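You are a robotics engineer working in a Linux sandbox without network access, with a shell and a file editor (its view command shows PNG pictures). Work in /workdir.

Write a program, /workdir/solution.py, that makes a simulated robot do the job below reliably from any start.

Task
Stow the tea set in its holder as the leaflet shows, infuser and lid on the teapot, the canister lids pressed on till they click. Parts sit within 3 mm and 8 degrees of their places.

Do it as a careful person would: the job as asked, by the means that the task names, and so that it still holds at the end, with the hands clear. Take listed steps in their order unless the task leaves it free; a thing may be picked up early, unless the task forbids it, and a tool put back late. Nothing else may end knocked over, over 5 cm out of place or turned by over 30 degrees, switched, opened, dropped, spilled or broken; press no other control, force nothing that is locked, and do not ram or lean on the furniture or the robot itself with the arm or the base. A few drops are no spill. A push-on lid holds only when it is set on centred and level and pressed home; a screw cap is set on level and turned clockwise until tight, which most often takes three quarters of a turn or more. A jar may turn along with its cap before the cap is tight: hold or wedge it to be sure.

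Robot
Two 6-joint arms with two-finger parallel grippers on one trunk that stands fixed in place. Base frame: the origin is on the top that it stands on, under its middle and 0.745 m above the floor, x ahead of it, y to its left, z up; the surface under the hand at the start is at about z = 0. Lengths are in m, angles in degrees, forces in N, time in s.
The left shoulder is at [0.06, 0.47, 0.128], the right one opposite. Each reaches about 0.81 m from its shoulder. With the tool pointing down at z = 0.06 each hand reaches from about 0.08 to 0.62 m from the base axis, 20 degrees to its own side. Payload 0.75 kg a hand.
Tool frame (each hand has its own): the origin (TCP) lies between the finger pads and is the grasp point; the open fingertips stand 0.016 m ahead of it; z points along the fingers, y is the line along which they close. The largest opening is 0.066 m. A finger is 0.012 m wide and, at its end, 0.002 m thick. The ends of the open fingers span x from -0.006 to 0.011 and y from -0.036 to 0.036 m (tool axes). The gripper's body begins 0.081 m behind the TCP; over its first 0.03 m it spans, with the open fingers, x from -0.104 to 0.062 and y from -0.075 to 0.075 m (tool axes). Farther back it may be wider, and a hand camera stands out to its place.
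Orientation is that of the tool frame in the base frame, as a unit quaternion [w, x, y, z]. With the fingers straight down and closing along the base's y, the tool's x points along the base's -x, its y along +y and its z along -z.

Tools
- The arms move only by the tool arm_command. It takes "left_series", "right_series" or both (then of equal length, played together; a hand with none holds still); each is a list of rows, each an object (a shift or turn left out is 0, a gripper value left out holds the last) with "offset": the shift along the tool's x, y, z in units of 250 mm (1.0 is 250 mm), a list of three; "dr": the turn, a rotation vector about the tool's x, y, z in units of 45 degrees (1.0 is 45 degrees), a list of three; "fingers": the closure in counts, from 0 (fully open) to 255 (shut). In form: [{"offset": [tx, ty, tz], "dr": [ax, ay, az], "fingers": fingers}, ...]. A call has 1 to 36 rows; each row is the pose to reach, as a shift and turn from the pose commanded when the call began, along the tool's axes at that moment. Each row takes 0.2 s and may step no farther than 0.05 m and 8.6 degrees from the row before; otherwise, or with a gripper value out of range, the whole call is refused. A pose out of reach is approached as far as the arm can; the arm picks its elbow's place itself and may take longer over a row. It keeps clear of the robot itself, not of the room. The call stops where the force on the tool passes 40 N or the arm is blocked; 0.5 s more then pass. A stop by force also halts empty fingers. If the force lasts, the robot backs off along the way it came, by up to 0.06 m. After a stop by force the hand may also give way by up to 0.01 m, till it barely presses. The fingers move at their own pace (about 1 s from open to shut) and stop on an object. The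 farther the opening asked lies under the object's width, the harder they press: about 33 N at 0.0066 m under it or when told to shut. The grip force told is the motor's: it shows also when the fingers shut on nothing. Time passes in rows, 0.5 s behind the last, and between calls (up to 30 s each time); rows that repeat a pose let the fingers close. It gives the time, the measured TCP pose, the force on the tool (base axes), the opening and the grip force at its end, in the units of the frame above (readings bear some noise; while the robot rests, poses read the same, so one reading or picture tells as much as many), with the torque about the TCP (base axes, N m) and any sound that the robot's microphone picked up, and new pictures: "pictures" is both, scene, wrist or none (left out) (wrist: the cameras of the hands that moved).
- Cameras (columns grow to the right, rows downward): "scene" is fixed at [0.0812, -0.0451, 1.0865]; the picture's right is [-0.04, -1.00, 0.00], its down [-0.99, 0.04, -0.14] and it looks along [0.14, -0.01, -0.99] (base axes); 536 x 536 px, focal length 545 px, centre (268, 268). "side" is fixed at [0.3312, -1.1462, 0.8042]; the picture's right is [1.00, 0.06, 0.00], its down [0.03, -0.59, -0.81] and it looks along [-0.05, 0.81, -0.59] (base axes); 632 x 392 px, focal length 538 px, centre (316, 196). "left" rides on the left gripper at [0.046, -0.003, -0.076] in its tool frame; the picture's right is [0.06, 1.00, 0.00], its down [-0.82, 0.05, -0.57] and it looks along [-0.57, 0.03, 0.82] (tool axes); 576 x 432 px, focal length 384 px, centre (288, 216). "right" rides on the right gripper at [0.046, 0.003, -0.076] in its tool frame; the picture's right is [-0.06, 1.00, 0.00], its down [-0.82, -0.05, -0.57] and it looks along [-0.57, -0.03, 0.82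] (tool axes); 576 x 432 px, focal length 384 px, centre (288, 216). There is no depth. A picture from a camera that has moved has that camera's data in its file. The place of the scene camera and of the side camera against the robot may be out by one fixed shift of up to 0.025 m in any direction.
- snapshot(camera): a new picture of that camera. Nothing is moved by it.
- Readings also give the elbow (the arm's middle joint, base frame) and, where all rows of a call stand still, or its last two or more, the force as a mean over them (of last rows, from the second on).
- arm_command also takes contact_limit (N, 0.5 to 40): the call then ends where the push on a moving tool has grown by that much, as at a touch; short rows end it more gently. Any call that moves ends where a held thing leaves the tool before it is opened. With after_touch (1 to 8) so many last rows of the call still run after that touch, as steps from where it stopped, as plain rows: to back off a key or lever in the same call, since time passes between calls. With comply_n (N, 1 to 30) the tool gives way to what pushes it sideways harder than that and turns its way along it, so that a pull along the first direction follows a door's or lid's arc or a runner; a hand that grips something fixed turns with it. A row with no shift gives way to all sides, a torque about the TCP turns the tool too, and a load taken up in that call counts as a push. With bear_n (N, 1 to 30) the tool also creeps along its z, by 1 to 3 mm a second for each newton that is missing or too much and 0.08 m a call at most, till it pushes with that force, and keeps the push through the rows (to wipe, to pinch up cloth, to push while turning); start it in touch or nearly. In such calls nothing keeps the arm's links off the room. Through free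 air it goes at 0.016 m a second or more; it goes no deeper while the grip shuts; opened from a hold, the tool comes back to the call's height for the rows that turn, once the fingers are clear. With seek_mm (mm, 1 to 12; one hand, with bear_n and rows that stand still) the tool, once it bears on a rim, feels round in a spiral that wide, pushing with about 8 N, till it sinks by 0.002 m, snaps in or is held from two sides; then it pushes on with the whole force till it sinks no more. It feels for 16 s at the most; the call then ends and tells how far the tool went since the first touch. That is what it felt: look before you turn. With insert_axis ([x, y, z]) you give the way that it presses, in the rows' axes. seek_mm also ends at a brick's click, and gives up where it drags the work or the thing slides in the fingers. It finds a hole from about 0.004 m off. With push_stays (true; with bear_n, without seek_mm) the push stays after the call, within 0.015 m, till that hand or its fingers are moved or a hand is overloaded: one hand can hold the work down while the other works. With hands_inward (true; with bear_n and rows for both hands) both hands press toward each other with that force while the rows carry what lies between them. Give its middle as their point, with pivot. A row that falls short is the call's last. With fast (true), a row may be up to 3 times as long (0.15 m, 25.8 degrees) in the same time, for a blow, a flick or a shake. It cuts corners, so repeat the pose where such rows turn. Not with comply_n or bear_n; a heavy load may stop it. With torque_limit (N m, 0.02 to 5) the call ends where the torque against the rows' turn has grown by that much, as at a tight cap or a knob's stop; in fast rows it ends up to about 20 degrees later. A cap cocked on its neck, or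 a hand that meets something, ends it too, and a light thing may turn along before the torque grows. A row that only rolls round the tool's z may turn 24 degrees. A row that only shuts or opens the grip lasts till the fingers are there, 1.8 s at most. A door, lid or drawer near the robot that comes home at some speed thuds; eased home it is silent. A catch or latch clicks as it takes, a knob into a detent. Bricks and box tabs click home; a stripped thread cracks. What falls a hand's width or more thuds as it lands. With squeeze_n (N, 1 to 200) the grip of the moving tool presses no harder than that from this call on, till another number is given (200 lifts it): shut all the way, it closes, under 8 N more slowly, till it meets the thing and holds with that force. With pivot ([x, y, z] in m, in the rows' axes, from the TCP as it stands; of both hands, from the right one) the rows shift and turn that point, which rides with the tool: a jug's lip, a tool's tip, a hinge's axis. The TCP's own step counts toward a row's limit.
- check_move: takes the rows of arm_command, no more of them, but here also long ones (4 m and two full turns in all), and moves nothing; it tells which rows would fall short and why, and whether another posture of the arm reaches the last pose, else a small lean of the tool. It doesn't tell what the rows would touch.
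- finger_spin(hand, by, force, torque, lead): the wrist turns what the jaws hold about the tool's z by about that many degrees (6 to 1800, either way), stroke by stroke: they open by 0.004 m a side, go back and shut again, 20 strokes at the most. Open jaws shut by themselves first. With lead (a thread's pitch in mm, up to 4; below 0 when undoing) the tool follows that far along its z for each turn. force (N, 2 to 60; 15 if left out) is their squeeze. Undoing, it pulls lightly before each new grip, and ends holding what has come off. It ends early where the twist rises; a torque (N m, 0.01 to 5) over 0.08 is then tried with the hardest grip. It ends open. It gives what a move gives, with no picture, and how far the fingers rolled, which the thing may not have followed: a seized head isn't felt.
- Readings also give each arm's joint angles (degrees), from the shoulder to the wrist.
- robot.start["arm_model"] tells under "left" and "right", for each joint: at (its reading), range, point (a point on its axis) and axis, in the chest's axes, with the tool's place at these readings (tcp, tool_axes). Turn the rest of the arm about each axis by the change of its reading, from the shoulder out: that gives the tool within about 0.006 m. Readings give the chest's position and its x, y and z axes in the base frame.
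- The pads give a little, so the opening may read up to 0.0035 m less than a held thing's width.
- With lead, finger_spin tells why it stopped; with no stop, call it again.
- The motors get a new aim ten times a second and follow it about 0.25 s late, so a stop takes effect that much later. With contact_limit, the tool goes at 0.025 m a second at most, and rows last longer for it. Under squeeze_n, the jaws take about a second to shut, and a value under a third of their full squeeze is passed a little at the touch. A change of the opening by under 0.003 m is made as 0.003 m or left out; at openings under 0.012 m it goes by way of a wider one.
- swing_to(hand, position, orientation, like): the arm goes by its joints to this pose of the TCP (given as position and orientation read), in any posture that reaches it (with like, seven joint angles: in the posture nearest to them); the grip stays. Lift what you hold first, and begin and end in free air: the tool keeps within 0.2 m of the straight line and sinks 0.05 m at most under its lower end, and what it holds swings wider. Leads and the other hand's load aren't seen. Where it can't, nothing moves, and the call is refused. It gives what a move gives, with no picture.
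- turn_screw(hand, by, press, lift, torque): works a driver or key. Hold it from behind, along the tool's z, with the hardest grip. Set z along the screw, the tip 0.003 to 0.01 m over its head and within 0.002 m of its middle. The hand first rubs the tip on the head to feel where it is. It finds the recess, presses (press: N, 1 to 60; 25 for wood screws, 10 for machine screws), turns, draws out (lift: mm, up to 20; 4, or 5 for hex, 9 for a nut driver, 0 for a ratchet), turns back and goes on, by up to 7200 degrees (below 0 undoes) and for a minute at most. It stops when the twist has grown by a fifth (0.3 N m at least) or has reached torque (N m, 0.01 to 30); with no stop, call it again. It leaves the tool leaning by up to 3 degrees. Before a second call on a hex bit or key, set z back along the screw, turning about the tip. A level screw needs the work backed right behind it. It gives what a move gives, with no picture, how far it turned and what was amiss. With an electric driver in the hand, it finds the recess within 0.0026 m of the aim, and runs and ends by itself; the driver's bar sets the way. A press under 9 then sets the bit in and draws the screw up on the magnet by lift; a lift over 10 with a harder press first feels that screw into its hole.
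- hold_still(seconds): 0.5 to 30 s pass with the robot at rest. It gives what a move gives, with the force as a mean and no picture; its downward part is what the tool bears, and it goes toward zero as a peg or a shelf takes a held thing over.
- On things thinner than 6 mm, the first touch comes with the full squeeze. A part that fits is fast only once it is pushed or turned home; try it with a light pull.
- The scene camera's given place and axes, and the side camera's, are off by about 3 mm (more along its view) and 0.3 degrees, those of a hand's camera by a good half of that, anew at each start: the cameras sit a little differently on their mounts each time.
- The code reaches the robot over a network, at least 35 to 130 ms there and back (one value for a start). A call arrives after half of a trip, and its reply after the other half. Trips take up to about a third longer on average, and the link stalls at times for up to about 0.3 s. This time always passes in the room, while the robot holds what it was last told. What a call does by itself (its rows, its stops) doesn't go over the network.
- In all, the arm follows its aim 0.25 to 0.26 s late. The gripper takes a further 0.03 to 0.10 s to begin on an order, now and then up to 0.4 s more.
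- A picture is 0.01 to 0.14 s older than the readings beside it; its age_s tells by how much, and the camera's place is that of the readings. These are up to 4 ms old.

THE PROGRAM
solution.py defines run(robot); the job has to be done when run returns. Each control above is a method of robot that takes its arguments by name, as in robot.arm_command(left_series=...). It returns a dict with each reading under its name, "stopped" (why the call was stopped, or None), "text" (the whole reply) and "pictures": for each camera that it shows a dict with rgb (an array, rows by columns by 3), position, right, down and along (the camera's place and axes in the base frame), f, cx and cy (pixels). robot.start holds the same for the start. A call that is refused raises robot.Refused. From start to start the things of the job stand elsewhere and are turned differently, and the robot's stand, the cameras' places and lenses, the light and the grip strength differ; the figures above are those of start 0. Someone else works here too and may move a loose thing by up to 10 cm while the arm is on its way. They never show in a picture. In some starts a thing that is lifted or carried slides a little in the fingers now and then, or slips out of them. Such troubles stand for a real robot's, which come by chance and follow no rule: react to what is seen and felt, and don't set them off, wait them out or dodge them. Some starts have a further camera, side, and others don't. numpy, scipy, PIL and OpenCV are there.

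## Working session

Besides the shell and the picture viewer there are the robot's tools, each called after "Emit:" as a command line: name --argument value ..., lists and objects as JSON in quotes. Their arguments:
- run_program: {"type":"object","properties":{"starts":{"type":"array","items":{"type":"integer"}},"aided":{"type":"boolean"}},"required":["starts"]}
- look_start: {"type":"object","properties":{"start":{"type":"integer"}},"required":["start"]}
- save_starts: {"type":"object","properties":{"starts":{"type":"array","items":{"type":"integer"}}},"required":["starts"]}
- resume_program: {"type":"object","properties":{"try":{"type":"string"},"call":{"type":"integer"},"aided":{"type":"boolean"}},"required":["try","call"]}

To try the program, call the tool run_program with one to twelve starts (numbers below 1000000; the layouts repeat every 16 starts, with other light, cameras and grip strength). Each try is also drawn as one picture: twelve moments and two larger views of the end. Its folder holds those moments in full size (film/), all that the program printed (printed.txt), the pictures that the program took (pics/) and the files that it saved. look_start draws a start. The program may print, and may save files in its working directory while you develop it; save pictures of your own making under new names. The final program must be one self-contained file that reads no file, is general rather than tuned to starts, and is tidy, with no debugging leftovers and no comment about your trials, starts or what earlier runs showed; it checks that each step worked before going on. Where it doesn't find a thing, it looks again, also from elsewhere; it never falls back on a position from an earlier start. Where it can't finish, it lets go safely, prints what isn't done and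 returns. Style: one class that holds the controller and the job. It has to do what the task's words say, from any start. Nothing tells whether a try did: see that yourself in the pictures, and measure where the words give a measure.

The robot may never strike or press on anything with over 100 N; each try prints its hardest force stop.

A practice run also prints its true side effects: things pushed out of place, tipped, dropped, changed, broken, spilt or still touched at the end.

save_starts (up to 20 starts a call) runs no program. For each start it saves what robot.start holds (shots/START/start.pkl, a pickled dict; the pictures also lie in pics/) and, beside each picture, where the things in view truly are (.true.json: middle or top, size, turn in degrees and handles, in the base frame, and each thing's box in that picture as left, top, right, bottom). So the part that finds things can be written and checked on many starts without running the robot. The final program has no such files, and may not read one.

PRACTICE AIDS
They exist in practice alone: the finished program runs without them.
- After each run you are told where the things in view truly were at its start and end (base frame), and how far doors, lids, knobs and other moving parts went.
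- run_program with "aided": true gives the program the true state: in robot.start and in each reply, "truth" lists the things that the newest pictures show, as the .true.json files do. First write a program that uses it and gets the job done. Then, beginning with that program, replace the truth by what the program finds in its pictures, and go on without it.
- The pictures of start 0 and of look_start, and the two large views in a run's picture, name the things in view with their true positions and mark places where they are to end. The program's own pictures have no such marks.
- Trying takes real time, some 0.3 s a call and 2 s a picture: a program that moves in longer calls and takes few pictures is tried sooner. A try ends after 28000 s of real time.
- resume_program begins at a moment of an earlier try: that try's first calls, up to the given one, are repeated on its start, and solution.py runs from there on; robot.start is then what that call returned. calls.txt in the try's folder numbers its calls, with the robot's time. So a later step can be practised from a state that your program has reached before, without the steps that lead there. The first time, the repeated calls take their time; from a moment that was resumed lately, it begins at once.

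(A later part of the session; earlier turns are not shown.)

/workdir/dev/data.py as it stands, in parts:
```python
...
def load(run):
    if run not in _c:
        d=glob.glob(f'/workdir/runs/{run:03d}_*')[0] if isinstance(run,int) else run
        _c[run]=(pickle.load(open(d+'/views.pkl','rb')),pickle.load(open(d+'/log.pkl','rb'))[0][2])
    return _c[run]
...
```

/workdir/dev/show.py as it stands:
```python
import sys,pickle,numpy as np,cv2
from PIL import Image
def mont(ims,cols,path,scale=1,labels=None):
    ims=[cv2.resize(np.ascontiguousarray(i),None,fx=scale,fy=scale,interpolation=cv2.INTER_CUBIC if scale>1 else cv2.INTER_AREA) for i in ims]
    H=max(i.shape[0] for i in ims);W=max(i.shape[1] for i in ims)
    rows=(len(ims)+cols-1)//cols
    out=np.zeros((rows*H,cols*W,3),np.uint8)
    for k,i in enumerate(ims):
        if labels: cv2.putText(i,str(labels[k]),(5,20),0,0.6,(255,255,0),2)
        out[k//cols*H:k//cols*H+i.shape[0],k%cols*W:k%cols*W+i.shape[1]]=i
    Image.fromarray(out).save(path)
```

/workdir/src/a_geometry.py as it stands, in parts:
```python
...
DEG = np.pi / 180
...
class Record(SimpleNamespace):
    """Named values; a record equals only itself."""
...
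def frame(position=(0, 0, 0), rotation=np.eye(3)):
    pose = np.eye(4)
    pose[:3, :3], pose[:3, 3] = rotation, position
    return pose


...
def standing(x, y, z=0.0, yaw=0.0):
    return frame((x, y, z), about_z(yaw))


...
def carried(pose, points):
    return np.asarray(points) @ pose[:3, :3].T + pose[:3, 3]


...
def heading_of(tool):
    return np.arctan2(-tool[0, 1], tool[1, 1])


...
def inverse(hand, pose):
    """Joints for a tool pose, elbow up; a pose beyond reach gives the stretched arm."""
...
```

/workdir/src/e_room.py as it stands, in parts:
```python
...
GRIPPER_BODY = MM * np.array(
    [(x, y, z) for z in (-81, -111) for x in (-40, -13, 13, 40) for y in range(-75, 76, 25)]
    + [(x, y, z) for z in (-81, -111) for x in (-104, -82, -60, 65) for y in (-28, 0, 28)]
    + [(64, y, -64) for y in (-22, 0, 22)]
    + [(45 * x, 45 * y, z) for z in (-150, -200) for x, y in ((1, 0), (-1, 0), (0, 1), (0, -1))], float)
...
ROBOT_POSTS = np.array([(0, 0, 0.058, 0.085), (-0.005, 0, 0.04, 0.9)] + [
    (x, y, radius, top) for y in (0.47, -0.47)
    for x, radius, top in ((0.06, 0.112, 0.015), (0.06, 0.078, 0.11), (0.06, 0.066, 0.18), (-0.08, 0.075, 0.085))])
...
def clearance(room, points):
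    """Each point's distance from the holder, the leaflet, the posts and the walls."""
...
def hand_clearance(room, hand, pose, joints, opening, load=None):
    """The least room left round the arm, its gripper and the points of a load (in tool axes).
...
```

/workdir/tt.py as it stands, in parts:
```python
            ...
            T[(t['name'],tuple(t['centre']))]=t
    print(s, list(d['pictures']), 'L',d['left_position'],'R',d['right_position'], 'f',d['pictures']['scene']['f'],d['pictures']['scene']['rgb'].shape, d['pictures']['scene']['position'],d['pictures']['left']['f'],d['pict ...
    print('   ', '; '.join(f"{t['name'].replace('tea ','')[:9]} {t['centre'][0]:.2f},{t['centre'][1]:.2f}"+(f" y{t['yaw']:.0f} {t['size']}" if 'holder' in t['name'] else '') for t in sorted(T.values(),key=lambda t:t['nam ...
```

```bash
cd /workdir/runs; sed -n '/PLAN black canister/,$p' 021_start12/dbg.txt | cut -c1-190 | head -22; echo; sed -n '/PLAN tasting cup 1/,/PLAN tasting cup 2/p' 021_start11/dbg.txt | cut -c1-150 | tail -22; echo;  sed -n '/PLAN aroma cup 3/,$p' 021_start10/dbg.txt | cut -c1-250 | head -8
```

```text
 198  356.3 ===== PLAN black canister [ 100.39 -203.05   -0.11] left effort 5.6 lean 25  cpu 31
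 201  367.3 thing sup 0.87 n 111 [-0.01 -1.66 -2.74 -0.01 -0.08 -0.  ] tilt 0.1
 203  369.4 thing sup 0.86 n 113 [ 0.11 -0.31  0.07  0.04 -0.09  0.  ] tilt 0.2
 203  369.4 steer [-0.63  1.48  1.24]
 204  370.7 steer [ 0.38 -0.01  1.84]
 207  376.4 gripped black canister w 41.8 [-0.67 -3.12 -0.22  0.55 -0.07  0.69]
 208  378.2 SETBACK the left arm finds no clear way
 209  379.4 SETBACK the left arm cannot reach that far
 210  380.2 SETBACK the left arm cannot reach that far
 211  381.1 SETBACK the left arm cannot reach that far
 212  381.9 SETBACK the left arm cannot reach that far
 213  382.7 SETBACK the left arm cannot reach that far
 214  383.6 SETBACK the left arm cannot reach that far
 215  384.4 SETBACK the left arm cannot reach that far
 216  385.2 SETBACK the left arm cannot reach that far
 217  386.1 SETBACK the left arm cannot reach that far
 218  386.9 SETBACK the left arm cannot reach that far
 219  387.7 SETBACK the left arm cannot reach that far
 220  388.5 SETBACK the left arm cannot reach that far
 221  389.4 SETBACK the left arm cannot reach that far
 222  390.2 SETBACK the left arm cannot reach that far
 223  391.0 SETBACK the left arm cannot reach that far

 491  896.2 ===== PLAN tasting cup 1 [106.35 294.28   0.13] left effort 0.1 lean 0  cpu 67
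 493  899.4 thing sup 0.71 n 124 [-0.74  1.29  0.32  0.03  0.02 -0.  ] tilt 0.0
 495  901.5 thing sup 0.69 n 124 [0.23 0.26 0.02 0.01 0.02 0.  ] tilt 0.1
 495  901.5 steer [ 0.46  0.34 -0.16]
 498  906.7 gripped tasting cup w 46.2 [-0.13 -0.27  0.3   0.06  0.26 -0.61]
 501  912.2 thing sup 0.76 n 97 [-0.35  0.5   0.35 -0.51  0.37 -0.  ] tilt 0.4
 501  912.2 holder sup 0.93 n 58 [-0.09  0.26 -0.03  0.   -0.04 -0.06]
 503  914.3 thing sup 0.79 n 96 [ 0.18 -0.    0.04 -0.01 -0.32 -0.  ] tilt 0.3
 503  914.3 holder sup 0.97 n 42 [-0.13  0.04 -0.09 -0.   -0.12  0.04]
 503  914.3 steer [-0.29  3.18 20.4 ]
 504  915.6 steer [ 0.37  1.07 19.6 ]
 505  916.6 steer [-0.22  1.04 18.63]
 506  917.7 steer [-0.22  1.03 18.53]
 507  918.7 steer [-0.35 -1.34 18.07]
 508  919.7 steer [-0.12 -0.06 17.8 ]
 509  922.0 lowered to 9.0 [ 1.1   0.01 10.02 -0.64 -0.01  0.95] F [-0.3, -0.3, 0.2] w 45.0
 510  924.0 lowered to -2.0 [ 0.44  0.24 -1.44 -0.62 -0.11  0.97] F [-0.7, 0.5, 6.4] w 45.0
 514  929.3 holder sup 0.96 n 82 [ 0.3  -0.05  0.1   0.02 -0.04 -0.07]
 514  929.3 thing sup 0.88 n 123 [-0.02 -0.23  2.29  0.31 -0.32 -0.  ] tilt 0.3
 514  929.3 SEATED tasting cup 1 [ 0.2  -0.22  0.66  0.03  0.32 46.08] tilt 0.3
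 514  929.3 ===== PLAN tasting cup 2 [ 377.88 -153.87    0.5 ] right effort 2.0 lean 18  cpu 68

 304  522.2 ===== PLAN aroma cup 3 [ 193.53 -408.13    0.23] right effort 0.7 lean 0  cpu 28
 306  526.5 thing sup 0.85 n 92 [-0.21  0.74  0.99 -0.01 -0.12  0.  ] tilt 0.1
 308  528.5 thing sup 0.77 n 93 [ 0.34 -0.53 -0.18 -0.07 -0.05 -0.  ] tilt 0.2
 308  528.5 steer [ 0.25 -0.86 -0.66]
   # 309 arm_command right hand out of reach, approached as far as the arm can: row 4 (row 4: the arm would meet the robot's body; short by 0.004 m and 0.0 degrees)
 309  530.2 SETBACK the right arm was stopped: out of reach
 310  532.2 ===== PLAN aroma cup 3 [ 193.66 -407.92    1.04] right effort 0.6 lean 0  cpu 29
 313  534.4 thing sup 0.88 n 93 [-0.21  0.1   0.01  0.03 -0.06  0.  ] tilt 0.2
```

```bash
cd /workdir/dev; python - <<'E'
from data import *
np.set_printoptions(linewidth=200,suppress=True,precision=3)
log=pickle.load(open('/workdir/runs/021_start10/log.pkl','rb'))
for n,(name,kw,r) in enumerate(log):
    if 'would meet' in r['text']:
        w,x,y,z=r['right_orientation']; T=frame(r['right_position'],Rotation.from_quat([x,y,z,w]).as_matrix()); j=inverse('right',T)
        body=carried(T,GRIPPER_BODY); room=Record(posts=ROBOT_POSTS,holder=standing(0.35,0),leaflet=standing(0.5,0),leaflet_half=0.2,left_wall=0.7)
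        c=clearance(room,body)
        print(n,T[:3,3],j/DEG,'heading',round(heading_of(T)/DEG),'clear',c.min(),GRIPPER_BODY[c.argmin()],hand_clearance(room,'right',T,j,0.048),r['text'].split('row ')[-1][:70].replace('\n',' '))
E
cd ../runs;  sed -n '/PLAN teapot \[/,/PLAN infuser/p' 021_start8/dbg.txt | cut -c1-150 | head -14; grep -B12 -A3 "cannot reach" 021_start8/dbg.txt | cut -c1-150; grep -B8 -A3 "SETBACK" 021_start12/dbg.txt | head -14 | cut -c1-150
```

```text
309 [ 0.192 -0.41   0.065] [ 23.284 -31.514 151.695   0.866  62.29   36.419] heading -14 clear 0.01350430244916788 [ 0.04  -0.075 -0.081] 0.01350430244916788 4: the arm would meet the robot's body; short by 0.004 m and 0.0 degre
316 [ 0.191 -0.411  0.068] [ 22.819 -32.302 151.544   1.12   63.225  35.733] heading -13 clear 0.012621591263389229 [ 0.04  -0.075 -0.081] 0.012621591263389229 4: the arm would meet the robot's body; short by 0.006 m and 0.0 degre
323 [ 0.192 -0.41   0.068] [ 23.058 -32.362 151.419   1.018  63.203  36.603] heading -14 clear 0.012286296300931226 [ 0.04  -0.075 -0.081] 0.012286296300931226 4: the arm would meet the robot's body; short by 0.007 m and 0.0 degre
331 [ 0.191 -0.411  0.069] [ 23.204 -32.462 151.368   0.905  63.408  36.564] heading -14 clear 0.012280040308743065 [ 0.04  -0.075 -0.081] 0.012280040308743065 4: the arm would meet the robot's body; short by 0.007 m and 1.0 degre
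338 [ 0.192 -0.41   0.066] [ 23.329 -31.898 151.674   0.908  62.541  36.22 ] heading -13 clear 0.013181283538480137 [ 0.04  -0.075 -0.081] 0.013181283538480137 4: the arm would meet the robot's body; short by 0.004 m and 0.0 degre
346 [ 0.191 -0.411  0.069] [ 23.701 -32.456 151.429   0.527  63.41   37.009] heading -14 clear 0.012025119970611536 [ 0.04  -0.075 -0.081] 0.012025119970611536 4: the arm would meet the robot's body; short by 0.007 m and 0.0 degre
353 [ 0.192 -0.41   0.067] [ 23.761 -32.114 151.553   0.689  62.729  36.987] heading -14 clear 0.012683716160573788 [ 0.04  -0.075 -0.081] 0.012683716160573788 4: the arm would meet the robot's body; short by 0.005 m and 0.0 degre
360 [ 0.191 -0.411  0.071] [ 22.644 -32.966 151.161   1.163  64.117  36.024] heading -14 clear 0.011917554377469192 [ 0.04  -0.075 -0.081] 0.011917554377469192 3: the arm would meet the robot's body; short by 0.005 m and 0.0 degre
367 [ 0.192 -0.41   0.067] [ 23.102 -31.969 151.5     0.959  62.889  35.973] heading -13 clear 0.013466590124605146 [ 0.04  -0.075 -0.081] 0.013466590124605146 4: the arm would meet the robot's body; short by 0.006 m and 0.0 degre
374 [ 0.191 -0.41   0.07 ] [ 23.57  -32.477 151.207   0.878  63.737  37.073] heading -14 clear 0.011791967162333994 [ 0.04  -0.075 -0.081] 0.011791967162333994 3: the arm would meet the robot's body; short by 0.005 m and 0.0 degre
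  50   95.7 ===== PLAN teapot [211.75 209.24   0.12] left effort 2.0 lean 10  cpu 11
  53  103.7 thing sup 0.87 n 155 [0.31 0.11 0.33 0.05 0.06 0.07] tilt 0.1
  55  106.0 thing sup 0.84 n 129 [ 0.07 -0.26  0.11  0.01  0.02  0.22] tilt 0.2
  55  106.0 steer [ 0.08 -1.79 -0.66]
  56  107.3 steer [ 1.32  0.26 -0.47]
  59  112.6 gripped teapot w 57.0 [ 1.12 -0.3   2.36  0.06 -0.1   0.04]
  62  117.7 thing sup 0.77 n 111 [ 0.32 -0.08  0.1  -0.05 -0.36  0.41] tilt 0.4
  62  117.7 holder sup 0.96 n 211 [-0.42  0.69 -0.09 -0.04  0.   -0.12]
  62  117.7 SETBACK the teapot has slid too far in the fingers
  66  124.1 thing sup 0.76 n 110 [ 0.03 -0.06 -0.07 -0.12  0.03 -0.05] tilt 0.3
  72  133.4 thing sup 0.84 n 157 [ 0.01  0.55  0.3   0.04  0.11 -0.39] tilt 0.1
  72  133.4 ===== PLAN teapot [234.63 208.44   0.3 ] left effort 0.7 lean 10  cpu 12
  74  136.6 thing sup 0.80 n 156 [-0.08 -0.76  0.12 -0.04  0.02  0.17] tilt 0.1
  76  138.9 thing sup 0.75 n 137 [-0.25  0.06  0.22  0.02 -0.11 -0.02] tilt 0.0
 221  363.0 gripped black lid w 44.3 [ 0.17 -0.12  1.03  0.17 -0.24  0.38]
 224  372.7 thing sup 0.60 n 73 [ 0.22  0.13 -0.48  0.3  -0.26 -0.  ] tilt 0.6
 224  372.7 thing sup 0.65 n 84 [ 1.94  0.71  2.06  3.27 -9.45  0.  ] tilt 10.2
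 224  372.7 thing sup 0.66 n 84 [-1.15 -0.01  2.3  -0.36  7.21 -0.  ] tilt 16.9
 224  372.7 thing sup 0.66 n 82 [ 0.6   0.26  1.79  0.35 -0.51  0.  ] tilt 10.8
 224  372.7 thing sup 0.65 n 83 [ 0.14  0.23  2.39  1.42 -1.79 -0.  ] tilt 17.7
 224  372.7 thing sup 0.62 n 83 [-0.51 -0.44  1.85 -5.03  5.92 -0.  ] tilt 13.7
 224  372.7 thing sup 0.53 n 84 [ 4.77  0.89 -0.96 -0.26 -5.65  0.  ] tilt 26.4
 224  372.7 thing sup 0.50 n 70 [-1.17 -0.21  1.27  2.02  0.22 -0.  ] tilt 32.6
 224  372.7 thing sup 0.55 n 66 [ 2.1   0.24  1.81 -1.82 -2.84  0.  ] tilt 42.6
 224  372.7 thing sup 0.44 n 65 [-1.4  -0.54  1.33 -0.64 -0.75 -0.  ] tilt 45.8
 224  372.7 holder sup 0.89 n 51 [-0.27  0.87  0.31  0.02  0.02 -0.  ]
 224  372.7 SETBACK the right arm cannot reach that far
 228  382.6 thing sup 0.65 n 81 [ 0.31  0.09 -0.01  0.46  0.09  0.  ] tilt 0.3
 228  382.6 thing sup 0.64 n 82 [ 0.28  0.44 -0.01  2.16  0.19  0.  ] tilt 2.0
 228  382.6 thing sup 0.63 n 81 [ 1.47  0.42  0.35  2.74 -8.21 -0.  ] tilt 1.4
 156  284.9 SEATED teapot lid [ 0.65  0.24  0.24 -0.33  0.19 74.94] tilt 0.4
 156  284.9 ===== PLAN pitcher [  64.91 -115.08    0.29] right effort 7.5 lean 0 ASIDE [0.12 0.08] cpu 27
 159  293.8 thing sup 0.76 n 126 [ 0.37  0.73  0.97 -0.02  0.07  0.78] tilt 0.1
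 161  296.1 thing sup 0.67 n 120 [ 0.29 -0.39  0.07 -0.05  0.05 -0.74] tilt 0.1
 161  296.1 steer [-0.33 -1.11 -0.42]
 162  297.3 steer [-0.03 -1.22 -1.12]
 163  298.3 steer [-0.2   0.27 -1.12]
 166  303.9 gripped pitcher w 47.6 [ 0.59 -0.65  0.02 -0.11 -0.14  0.07]
 167  305.7 SETBACK the right arm finds no clear way
 171  314.3 thing sup 0.66 n 85 [-0.12 -0.01 -0.37  0.39 -0.48 -0.46] tilt 0.6
 177  323.3 thing sup 0.65 n 126 [0.06 0.4  1.01 0.1  0.09 0.75] tilt 0.1
 177  323.3 ===== PLAN pitcher [ 235.4  -315.88    1.01] right effort 5.0 lean 25  cpu 29
--
 198  356.3 thing sup 0.67 n 138 [-0.46  0.16 -0.85 -0.38  0.58 -0.39] tilt 0.1
```

```bash
cd /workdir/runs; grep -B3 -A14 "SETBACK the teapot" 021_start11/dbg.txt | cut -c1-170;  grep -B2 -A5 "SETBACK the infuser" 021_start11/dbg.txt | cut -c1-170; grep -c stock 021*/dbg.txt; grep -B8 "does not sit right" 021_start8/dbg.txt 021_start9/dbg.txt -h| cut -c1-150
```

```text
 106  220.6 thing sup 0.65 n 162 [-0.67  0.12 -0.91  0.04 -0.03 -0.06] tilt 0.1
 108  223.0 thing sup 0.04 n 144 [ 0.04  0.11 -0.02 -0.    0.    0.08] tilt 0.1
 108  223.0 stock left [] missing 2
 108  223.0 SETBACK the teapot is not where it was
 111  229.6 stock left [('infuser', 204, 475, 46), ('teapot lid', 316, 586, 46)] missing 2
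 113  232.8 stock left [] missing 1
 115  237.1 stock left [] missing 1
 117  240.2 stock left [] missing 1
 119  244.1 stock left [] missing 1
 121  249.8 stock left [] missing 1
 123  253.6 stock left [] missing 1
 125  258.2 stock left [] missing 1
 127  261.2 stock left [('teapot', 552, 366, 96)] missing 0
 127  261.2 ===== PLAN teapot [551.94 365.55  -0.33] left effort 1.4 lean 10  cpu 32
 129  265.8 thing sup 0.79 n 161 [-1.05 -0.33 -0.48 -0.   -0.12 -0.35] tilt 0.2
 131  268.4 thing sup 0.78 n 140 [-0.31 -0.14  0.15  0.04 -0.   -0.48] tilt 0.2
 131  268.4 steer [-1.12  0.22  0.55]
 134  273.8 gripped teapot w 57.1 [-0.56  0.87 -0.05 -0.14 -0.2   0.09]
 151  308.7 thing sup 0.16 n 101 [-5.12  9.77 -0.16 -0.03 -0.01  0.  ] tilt 0.0
 151  308.7 stock right [] missing 1
 151  308.7 SETBACK the infuser is not where it was
 154  315.1 stock right [] missing 1
 156  318.0 stock right [] missing 1
 158  320.7 stock right [] missing 1
 160  323.9 stock right [] missing 1
 162  326.4 stock right [] missing 1
021_start10/dbg.txt:17
021_start11/dbg.txt:74
021_start12/dbg.txt:29
021_start14/dbg.txt:7
021_start6/dbg.txt:12
021_start7/dbg.txt:19
021_start8/dbg.txt:7
021_start9/dbg.txt:13
 429  686.0 steer [-1.85  1.34 19.28]
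 430  687.0 steer [-1.69 -0.73 17.97]
 431  688.0 steer [-3.4  -0.47 16.61]
 432  690.2 lowered to 9.0 [ 1.32 -1.17  9.5  -0.56  0.34 -0.05] F [0.3, -0.6, 1.5] w 46.2
 433  692.0 lowered to -2.0 [-0.51  0.67  2.34 -0.45  0.53  0.16] F [-4.9, -2.6, 8.1] w 45.9
 437  696.8 holder sup 0.97 n 92 [-0.08  0.04  0.2  -0.02  0.01  0.06]
 437  696.8 thing sup 0.88 n 116 [ 1.02  0.18  1.21  1.18 -4.58  0.  ] tilt 4.5
 437  696.8 SEATED tasting cup 2 [ 0.41  0.26  3.71  1.12 -4.35 15.16] tilt 4.5
 437  696.8 SETBACK the tasting cup does not sit right
--
 444  733.7 holder sup 0.72 n 26 [ 0.13  0.17  0.23  0.02 -0.   -0.03]
 444  733.7 steer [ 0.2  -0.49 14.27  0.18 -0.45 14.88]
 445  734.9 steer [-0.01 -0.26 13.99  0.02 -0.32 14.58]
 446  737.7 lowered to 1.0 [ 1.37  0.82  2.47 -1.18 -0.71 -0.11] F [1.2, 0.3, 2.0] w 18.5
 447  738.9 lowered to -2.0 [ 1.51  0.6   1.99 -1.26 -0.92 -0.16] F [-0.1, -2.0, 10.4] w 18.5
 451  743.9 holder sup 0.92 n 45 [-0.3   0.27  0.21  0.04 -0.    0.09]
 451  743.9 thing sup 0.93 n 156 [ 1.36 -0.5   3.3  -0.03  1.06 -0.09] tilt 2.0
 451  743.9 SEATED tongs [-0.14  0.01  5.29  1.52  1.27 -0.36] tilt 2.0
 451  743.9 SETBACK the tongs does not sit right
```

```bash
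cd /workdir; wc -l src/*.py; cat src/a_geometry.py src/b_shapes.py
```

```text
  208 src/a_geometry.py
  125 src/b_shapes.py
  149 src/c_edges.py
   83 src/d_kinds.py
  100 src/e_room.py
  152 src/f_finding.py
  357 src/g_class.py
  265 src/h_handling.py
   87 src/i_job.py
    4 src/z_run.py
 1530 total
"""Stows a tea set in its holder with two soft arms, guided by the hand cameras.

The scene camera finds the things. The holder's pockets then serve as a calibration target that
tells where each hand truly is. Every thing is located again from close by before it is gripped,
measured in the hand, and lined up over its place before it is lowered.
Lengths are in metres; angles are in radians unless a name or a comment says degrees.
"""
import itertools
from collections import Counter
from types import SimpleNamespace

import cv2
import numpy as np
from numpy.linalg import inv, norm
from scipy.optimize import least_squares
from scipy.spatial.transform import Rotation

MM = 0.001
DEG = np.pi / 180
HANDS = ("left", "right")
UP = np.array([0.0, 0.0, 1.0])


class Record(SimpleNamespace):
    """Named values; a record equals only itself."""
    __eq__, __ne__, __hash__ = object.__eq__, object.__ne__, object.__hash__


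# ------------------------------------------------------------------------------------ geometry

def frame(position=(0, 0, 0), rotation=np.eye(3)):
    pose = np.eye(4)
    pose[:3, :3], pose[:3, 3] = rotation, position
    return pose


def about_y(angle):
    c, s = np.cos(angle), np.sin(angle)
    return np.array([[c, 0, s], [0, 1, 0], [-s, 0, c]])


def about_z(angle):
    c, s = np.cos(angle), np.sin(angle)
    return np.array([[c, -s, 0], [s, c, 0], [0, 0, 1]])


def standing(x, y, z=0.0, yaw=0.0):
    return frame((x, y, z), about_z(yaw))


def raised(pose, height):
    return frame(height * UP) @ pose


def carried(pose, points):
    return np.asarray(points) @ pose[:3, :3].T + pose[:3, 3]


def rotation_of(vector):
    return cv2.Rodrigues(np.asarray(vector, float))[0]


def vector_of(rotation):
    return Rotation.from_matrix(rotation).as_rotvec()


def twisted(pose, twist, pivot):
    """The pose shifted by twist[:3] and turned by twist[3:] about the pivot."""
    rotation = rotation_of(twist[3:])
    return frame(pivot + twist[:3] - rotation @ pivot, rotation) @ pose


def between(start, end, share):
    turn = rotation_of(share * vector_of(start[:3, :3].T @ end[:3, :3]))
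    return frame(start[:3, 3] + share * (end[:3, 3] - start[:3, 3]), start[:3, :3] @ turn)


def yaw_of(pose):
    return np.arctan2(pose[1, 0] - pose[0, 1], pose[0, 0] + pose[1, 1])


def tilt_of(pose):
    return np.arccos(np.clip(pose[2, 2], -1, 1))


def apart(a, b):
    """Level distance between two poses."""
    return norm(a[:2, 3] - b[:2, 3])


def wrapped(angle):
    return (angle + np.pi) % (2 * np.pi) - np.pi


def unit(vectors):
    return vectors / np.maximum(norm(vectors, axis=-1, keepdims=True), 1e-12)


def heading_of(tool):
    return np.arctan2(-tool[0, 1], tool[1, 1])


def pointing_down(heading, lean=0.0):
    """Tool axes with the camera looking along `heading` and the fingers leaning that way."""
    return about_z(heading) @ about_y(np.pi - lean)


# ---------------------------------------------------------------------------------- kinematics

UPPER_ARM, FOREARM, HAND_LENGTH = np.hypot(0.3, 0.06), 0.3, 0.1997
ELBOW_BEND = np.arctan2(0.06, 0.3)
SHOULDER = {"left": np.array([0.06, 0.47, 0.128]), "right": np.array([0.06, -0.47, 0.128])}
JOINT_RANGE = DEG * np.array([[-130, 130], [-98, 66], [28, 172], [-100, 100], [12, 121], [-168, 168]])
JOINT_SLACK = DEG * np.array([10, 3, 13, 10, 4, 6])  # how far a move may stray beyond the range that plans keep to


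def forward(hand, joints):
    """Tool pose for the joints: waist, shoulder, elbow, forearm roll, wrist pitch, wrist roll."""
    waist = about_z(joints[0])
    forearm = waist @ about_y(joints[1] + joints[2])
    tool = forearm @ about_z(joints[3]) @ about_y(joints[4]) @ about_z(joints[5])
    elbow = SHOULDER[hand] + UPPER_ARM * waist @ about_y(joints[1] + ELBOW_BEND)[:, 2]
    return frame(elbow + FOREARM * forearm[:, 2] + HAND_LENGTH * tool[:, 2], tool)


def inverse(hand, pose):
    """Joints for a tool pose, elbow up; a pose beyond reach gives the stretched arm."""
    wrist = pose[:3, 3] - HAND_LENGTH * pose[:3, 2] - SHOULDER[hand]
    cosine = (wrist @ wrist - UPPER_ARM ** 2 - FOREARM ** 2) / (2 * UPPER_ARM * FOREARM)
    bend = np.arccos(np.clip(cosine, -1, 1))
    waist = np.arctan2(wrist[1], wrist[0])
    upper = (np.arctan2(np.hypot(wrist[0], wrist[1]), wrist[2])
             - np.arctan2(FOREARM * np.sin(bend), UPPER_ARM + FOREARM * np.cos(bend)))
    rest = (about_z(waist) @ about_y(upper + bend)).T @ pose[:3, :3]
    return np.array([waist, upper - ELBOW_BEND, bend + ELBOW_BEND, np.arctan2(rest[1, 2], rest[0, 2]),
                     np.arccos(np.clip(rest[2, 2], -1, 1)), np.arctan2(rest[2, 1], -rest[2, 0])])


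def in_range(joints, slack=0):
    return bool(np.all(joints > JOINT_RANGE[:, 0] - slack) and np.all(joints < JOINT_RANGE[:, 1] + slack))


def sag(hand, joints):
    """How far gravity pulls each joint beyond its aim."""
    upper, fore = np.sin(joints[1] + ELBOW_BEND), np.sin(joints[1] + joints[2])
    outward = forward(hand, joints)[:3, 2] @ about_z(joints[0])[:, 0]
    return DEG * np.array([0, 0.7 * upper + 0.75 * fore, 0.55 * fore, 0, 0.8 * outward, 0])


FRICTION = DEG * np.array([0.25, 0.65, 0.55, 0.28, 0.15, 0.45])
# For each joint: how briskly its aim crosses the friction when it turns back, and how much of its last miss is made up.
BRISKNESS, TRUST = np.array([1.2, 20, 20, 1.2, 20, 1.2]), np.array([1, 0.5, 0.5, 1, 0.5, 1])
# An arm's error: six joint offsets, six joint gains, the shift and turn of its base, the turn of its camera.
ERROR_SPREAD = np.r_[DEG * np.array([1.5, 1.5, 1.5, 4, 3, 3]), [0.7 * DEG] * 6, 0.015, 0.015, 0.005,
                     DEG * np.array([0.7, 0.7, 0.7]), [0.25 * DEG] * 3]


def true_tool(hand, joints, error):
    joints = joints + error[:6] + error[6:12] * np.sin(joints - [0, 0, 1.5, 0, 1.5, 0])
    return twisted(forward(hand, joints), error[12:18], SHOULDER[hand])


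def true_joints(hand, pose, error, rounds=2):
    """The joint readings at which the tool truly has this pose."""
    base = twisted(np.eye(4), error[12:18], SHOULDER[hand])
    wanted = joints = inverse(hand, inv(base) @ pose)
    for _ in range(rounds):
        joints = wanted - error[:6] - error[6:12] * np.sin(joints - [0, 0, 1.5, 0, 1.5, 0])
    return joints


def eased(way, start, end, stride):
    """Poses along way(0..1) that start and end softly and lie no farther apart than the stride."""
    probes = [start] + [way(share) for share in (0.25, 0.5, 0.75)] + [end]
    length = sum(max(norm(b[:3, 3] - a[:3, 3]) / stride, norm(vector_of(a[:3, :3].T @ b[:3, :3])) / (7 * DEG))
                 for a, b in zip(probes, probes[1:]))
    count = int(np.ceil(length)) + (3 if length > 1 else 1)
    speeds = np.minimum(np.minimum(np.arange(count) + 1, count - np.arange(count)), 3)
    return [way(share) for share in np.cumsum(speeds) / speeds.sum()]


def straight(start, end, stride=0.03):
    return eased(lambda share: between(start, end, share), start, end, stride)


def swing(hand, start, end, pull):
    """A way round the shoulder, drawn in by `pull` at its middle; the wrist keeps within its turn."""
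    def polar(pose):
        x, y, z = pose[:3, 3] - SHOULDER[hand]
        bearing, heading = np.arctan2(y, x), heading_of(pose)
        return np.array([np.hypot(x, y), bearing, z, wrapped(heading - bearing)]), frame(
            rotation=about_z(-heading) @ pose[:3, :3])

    (first, first_lean), (last, last_lean) = polar(start), polar(end)

    def way(share):
        radius, bearing, z, turn = first + share * (last - first)
        radius -= pull * np.sin(np.pi * share)
        return frame(SHOULDER[hand] + (radius * np.cos(bearing), radius * np.sin(bearing), z),
                     about_z(bearing + turn)) @ between(first_lean, last_lean, share)

    return eased(way, start, end, 0.035)


def by_joints(hand, start, end):
    """A way on which all joints turn evenly."""
    first, last = inverse(hand, start), inverse(hand, end)
    return eased(lambda share: forward(hand, first + share * (last - first)), start, end, 0.035)

# -------------------------------------------------------------------------------------- shapes
# An outline is a pair of arrays, edge points and their tangents, for a given place of the eye.

def ring_edges(radius, height, count, centre=(0, 0)):
    angles = (np.arange(count) + 0.5) * 2 * np.pi / count
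    c, s = np.cos(angles), np.sin(angles)
    return np.c_[centre[0] + radius * c, centre[1] + radius * s, np.full(count, height)], np.c_[-s, c, 0 * c]


def line_edges(corners, spacing):
    """Points along a polyline, clear of its corners."""
    points, tangents = [], []
    for start, end in zip(corners, corners[1:]):
        count = max(1, round(norm(end - start) / spacing))
        points.append(start + np.outer((np.arange(count) + 0.5) / count, end - start))
        tangents.append(np.tile(unit(end - start), (count, 1)))
    return np.vstack(points), np.vstack(tangents)


def joined(outlines):
    return np.vstack([points for points, _ in outlines]), np.vstack([tangents for _, tangents in outlines])


def turned_shape(profile, rings, tubes=(), lip=None):
    """A body of revolution from its outer profile and the rings that always show, as (radius, height) in mm.

    The clearest ring comes first. Tubes (handle, spout) are rows of x, z and radius. A lip moves that
    ring outward: at so many degrees from x, by so many mm.
    """
    def ring(radius, height):
        return ring_edges(radius, height, round(radius / MM * 2.2))

    profile, creases = MM * np.array(profile, float), [ring(*row) for row in MM * np.array(rings, float)]
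    wall, way = line_edges(np.c_[profile, 0 * profile[:, 0]], 3 * MM)
    slopes = unit(np.diff(np.vstack([(0, 0), profile]), axis=0))
    bends = [(ring(*corner), below, above) for corner, below, above in zip(profile, slopes, slopes[1:])
             if below[0] * above[1] - below[1] * above[0] > 0.01 and corner[1] not in MM * np.array(rings)[:, 1]]
    if lip:
        half = np.r_[0:30:1.5, 30:181:6]
        angles = np.r_[-half[:0:-1], half]
        corners = [about_z(angle * DEG) @ (rings[0][0] + np.interp(abs(angle), *lip), 0, rings[0][1]) for angle in angles]
        creases[0] = line_edges(MM * np.array(corners), 3 * MM)
    axes = [line_edges(MM * np.insert(np.array(tube, float), 1, 0, 1), 3 * MM) for tube in tubes]

    def outline(eye):
        pieces = list(creases)
        for (points, tangents), *sides in bends:
            out = np.c_[unit(points[:, :2]), 0 * points[:, 2]]
            below, above = (((eye - points) * (out * slope[1] - UP * slope[0])).sum(1) > 0 for slope in sides)
            pieces.append((points[below != above], tangents[below != above]))
        cosine = (wall[:, 0] - (wall[:, 1] - eye[2]) * way[:, 0] / np.maximum(way[:, 1], 1e-6)) / np.hypot(*eye[:2])
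        grazed = (abs(cosine) < 0.98) & (np.arange(len(wall)) % (1 + int(2 * abs(unit(eye)[2]) ** 4)) == 0)
        for side in (1, -1):
            angles = np.arctan2(eye[1], eye[0]) + side * np.arccos(cosine[grazed])
            out = np.c_[np.cos(angles), np.sin(angles), 0 * angles]
            points = out * wall[grazed, :1] + UP * wall[grazed, 1:2]
            pieces.append((points, np.cross(unit(eye - points), out * way[grazed, 1:2] - UP * way[grazed, :1])))
            for middle, along in axes:
                flank = unit(np.cross(along[:, :3], eye - middle[:, :3]))
                pieces.append((middle[:, :3] + side * middle[:, 3:] * flank, unit(along[:, :3])))
        points, tangents = joined(pieces)
        ray = points[:, None] + unit(eye - points)[:, None] * MM * np.array([1.5, 3, 5, 8, 12, 17, 23, 30, 40])[:, None]
        solid = np.interp(ray[..., 2], profile[:, 1], profile[:, 0], left=0, right=0) - 0.2 * MM
        shown = ~np.any(np.hypot(ray[..., 0], ray[..., 1]) < solid, 1)
        shown[:sum(len(points) for points, _ in creases)] |= bool(lip)
        return points[shown], tangents[shown]

    body = np.vstack([ring_edges(radius, height, 16)[0] for radius, height in profile])
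    return Record(outline=outline, rising=False, body=body, hull=np.vstack([body] + [middle[:, :3] for middle, _ in axes]),
                  radius=profile[:, 0].max(), height=profile[-1, 1], ring=MM * np.array(rings[0]))


HOLDER_TOP = 0.030
HOLDER_HALF = np.array([0.118, 0.165])
HOLDER_CORNERS = np.array([(x, y, z) for x in np.linspace(-0.118, 0.118, 9) for y in np.linspace(-0.165, 0.165, 9)
                           for z in (0, HOLDER_TOP)])
ROW_Y = (0.111, 0.037, -0.037, -0.111)
POCKETS = {"black canister": (0.076, 0.130, 0.02177), "teapot": (0.076, 0.048, 0.0314),
           "pitcher": (0.076, -0.051, 0.02527), "gold canister": (0.076, -0.130, 0.02177),
           **{f"aroma cup {n}": (0.011, y, 0.01633) for n, y in enumerate(ROW_Y)},
           **{f"tasting cup {n}": (-0.049, y, 0.02396) for n, y in enumerate(ROW_Y)}}


def holder_shape(filled=()):
    """The edges of the holder's top, without the filled pockets; the wood lies to their right."""
    def cut(*corners, spacing=3.5 * MM):
        return line_edges(np.array([(x * MM, y * MM, HOLDER_TOP) for x, y in corners]), spacing)

    pieces = [ring_edges(radius, HOLDER_TOP, round(radius / MM * 1.8), (x, y))
              for name, (x, y, radius) in POCKETS.items() if name != "teapot" and name not in filled]
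    if "teapot" not in filled:
        corners = [(76 + 31.4 * np.cos(a), 48 + 31.4 * np.sin(a)) for a in DEG * np.arange(-60, 241, 30)]
        pieces += [cut(*corners), cut((71.4, 16), (71.4, -7.6), (80.6, -7.6), (80.6, 16))]
    if "tongs" not in filled:
        pieces.append(cut((-91.2, 71.25), (-100.8, 71.25), (-107.8, -71.25), (-84.2, -71.25), (-91.2, 71.25)))
    sides = (((118, 148), (118, -148)), ((101, -165), (-101, -165)), ((-118, -148), (-118, 148)), ((-101, 165), (101, 165)))
    edges = joined(pieces + [cut(*side, spacing=6 * MM) for side in sides])
    return Record(outline=lambda eye: edges, rising=True)


def flat_shape(*polylines, spacing, rising):
    edges = joined([line_edges(MM * np.array(corners, float), MM * spacing) for corners in polylines])
    return Record(outline=lambda eye: edges, rising=rising)


def on_fingers(points, opening):
    """Points of a finger (mm; y counts outward from its pad) on both fingers, in tool axes."""
    points = MM * np.array(points, float) + (0, opening / 2, 0)
    return points, points * (1, -1, 1)


def fingers_shape(opening):
    edges = joined([line_edges(side, 2 * MM) for corners in (
        [(8.3, 0.1, 16), (-1.6, 0.1, 16), (-20, 5.2, -35)], [(8.3, 4.2, 14), (12.2, 12.1, -5)])
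        for side in on_fingers(corners, opening)])
    return Record(outline=lambda eye: edges, rising=False)


FINGER_BLADE = [(8.3, 0, 16), (-1.6, 0, 16), (8, 3.4, 16), (-20, 5.2, -35), (19.5, 27, -41), (16, 6, -41), (-20, 27, -35)]
FINGER_BASE = [(x, y, z) for x, z in ((21, -40), (26, -46), (28, -60), (-20, -40)) for y in (7, 70)]
LEAFLET_HALF, LEAFLET_LENGTH, LEAFLET_LEAN = 0.21, 0.31, 27.5 * DEG
LEAFLET_CORNERS = np.array([(up * np.sin(LEAFLET_LEAN), side * LEAFLET_HALF, up * np.cos(LEAFLET_LEAN))
                            for up, side in ((0, 1), (LEAFLET_LENGTH, 1), (LEAFLET_LENGTH, -1), (0, -1))])
```

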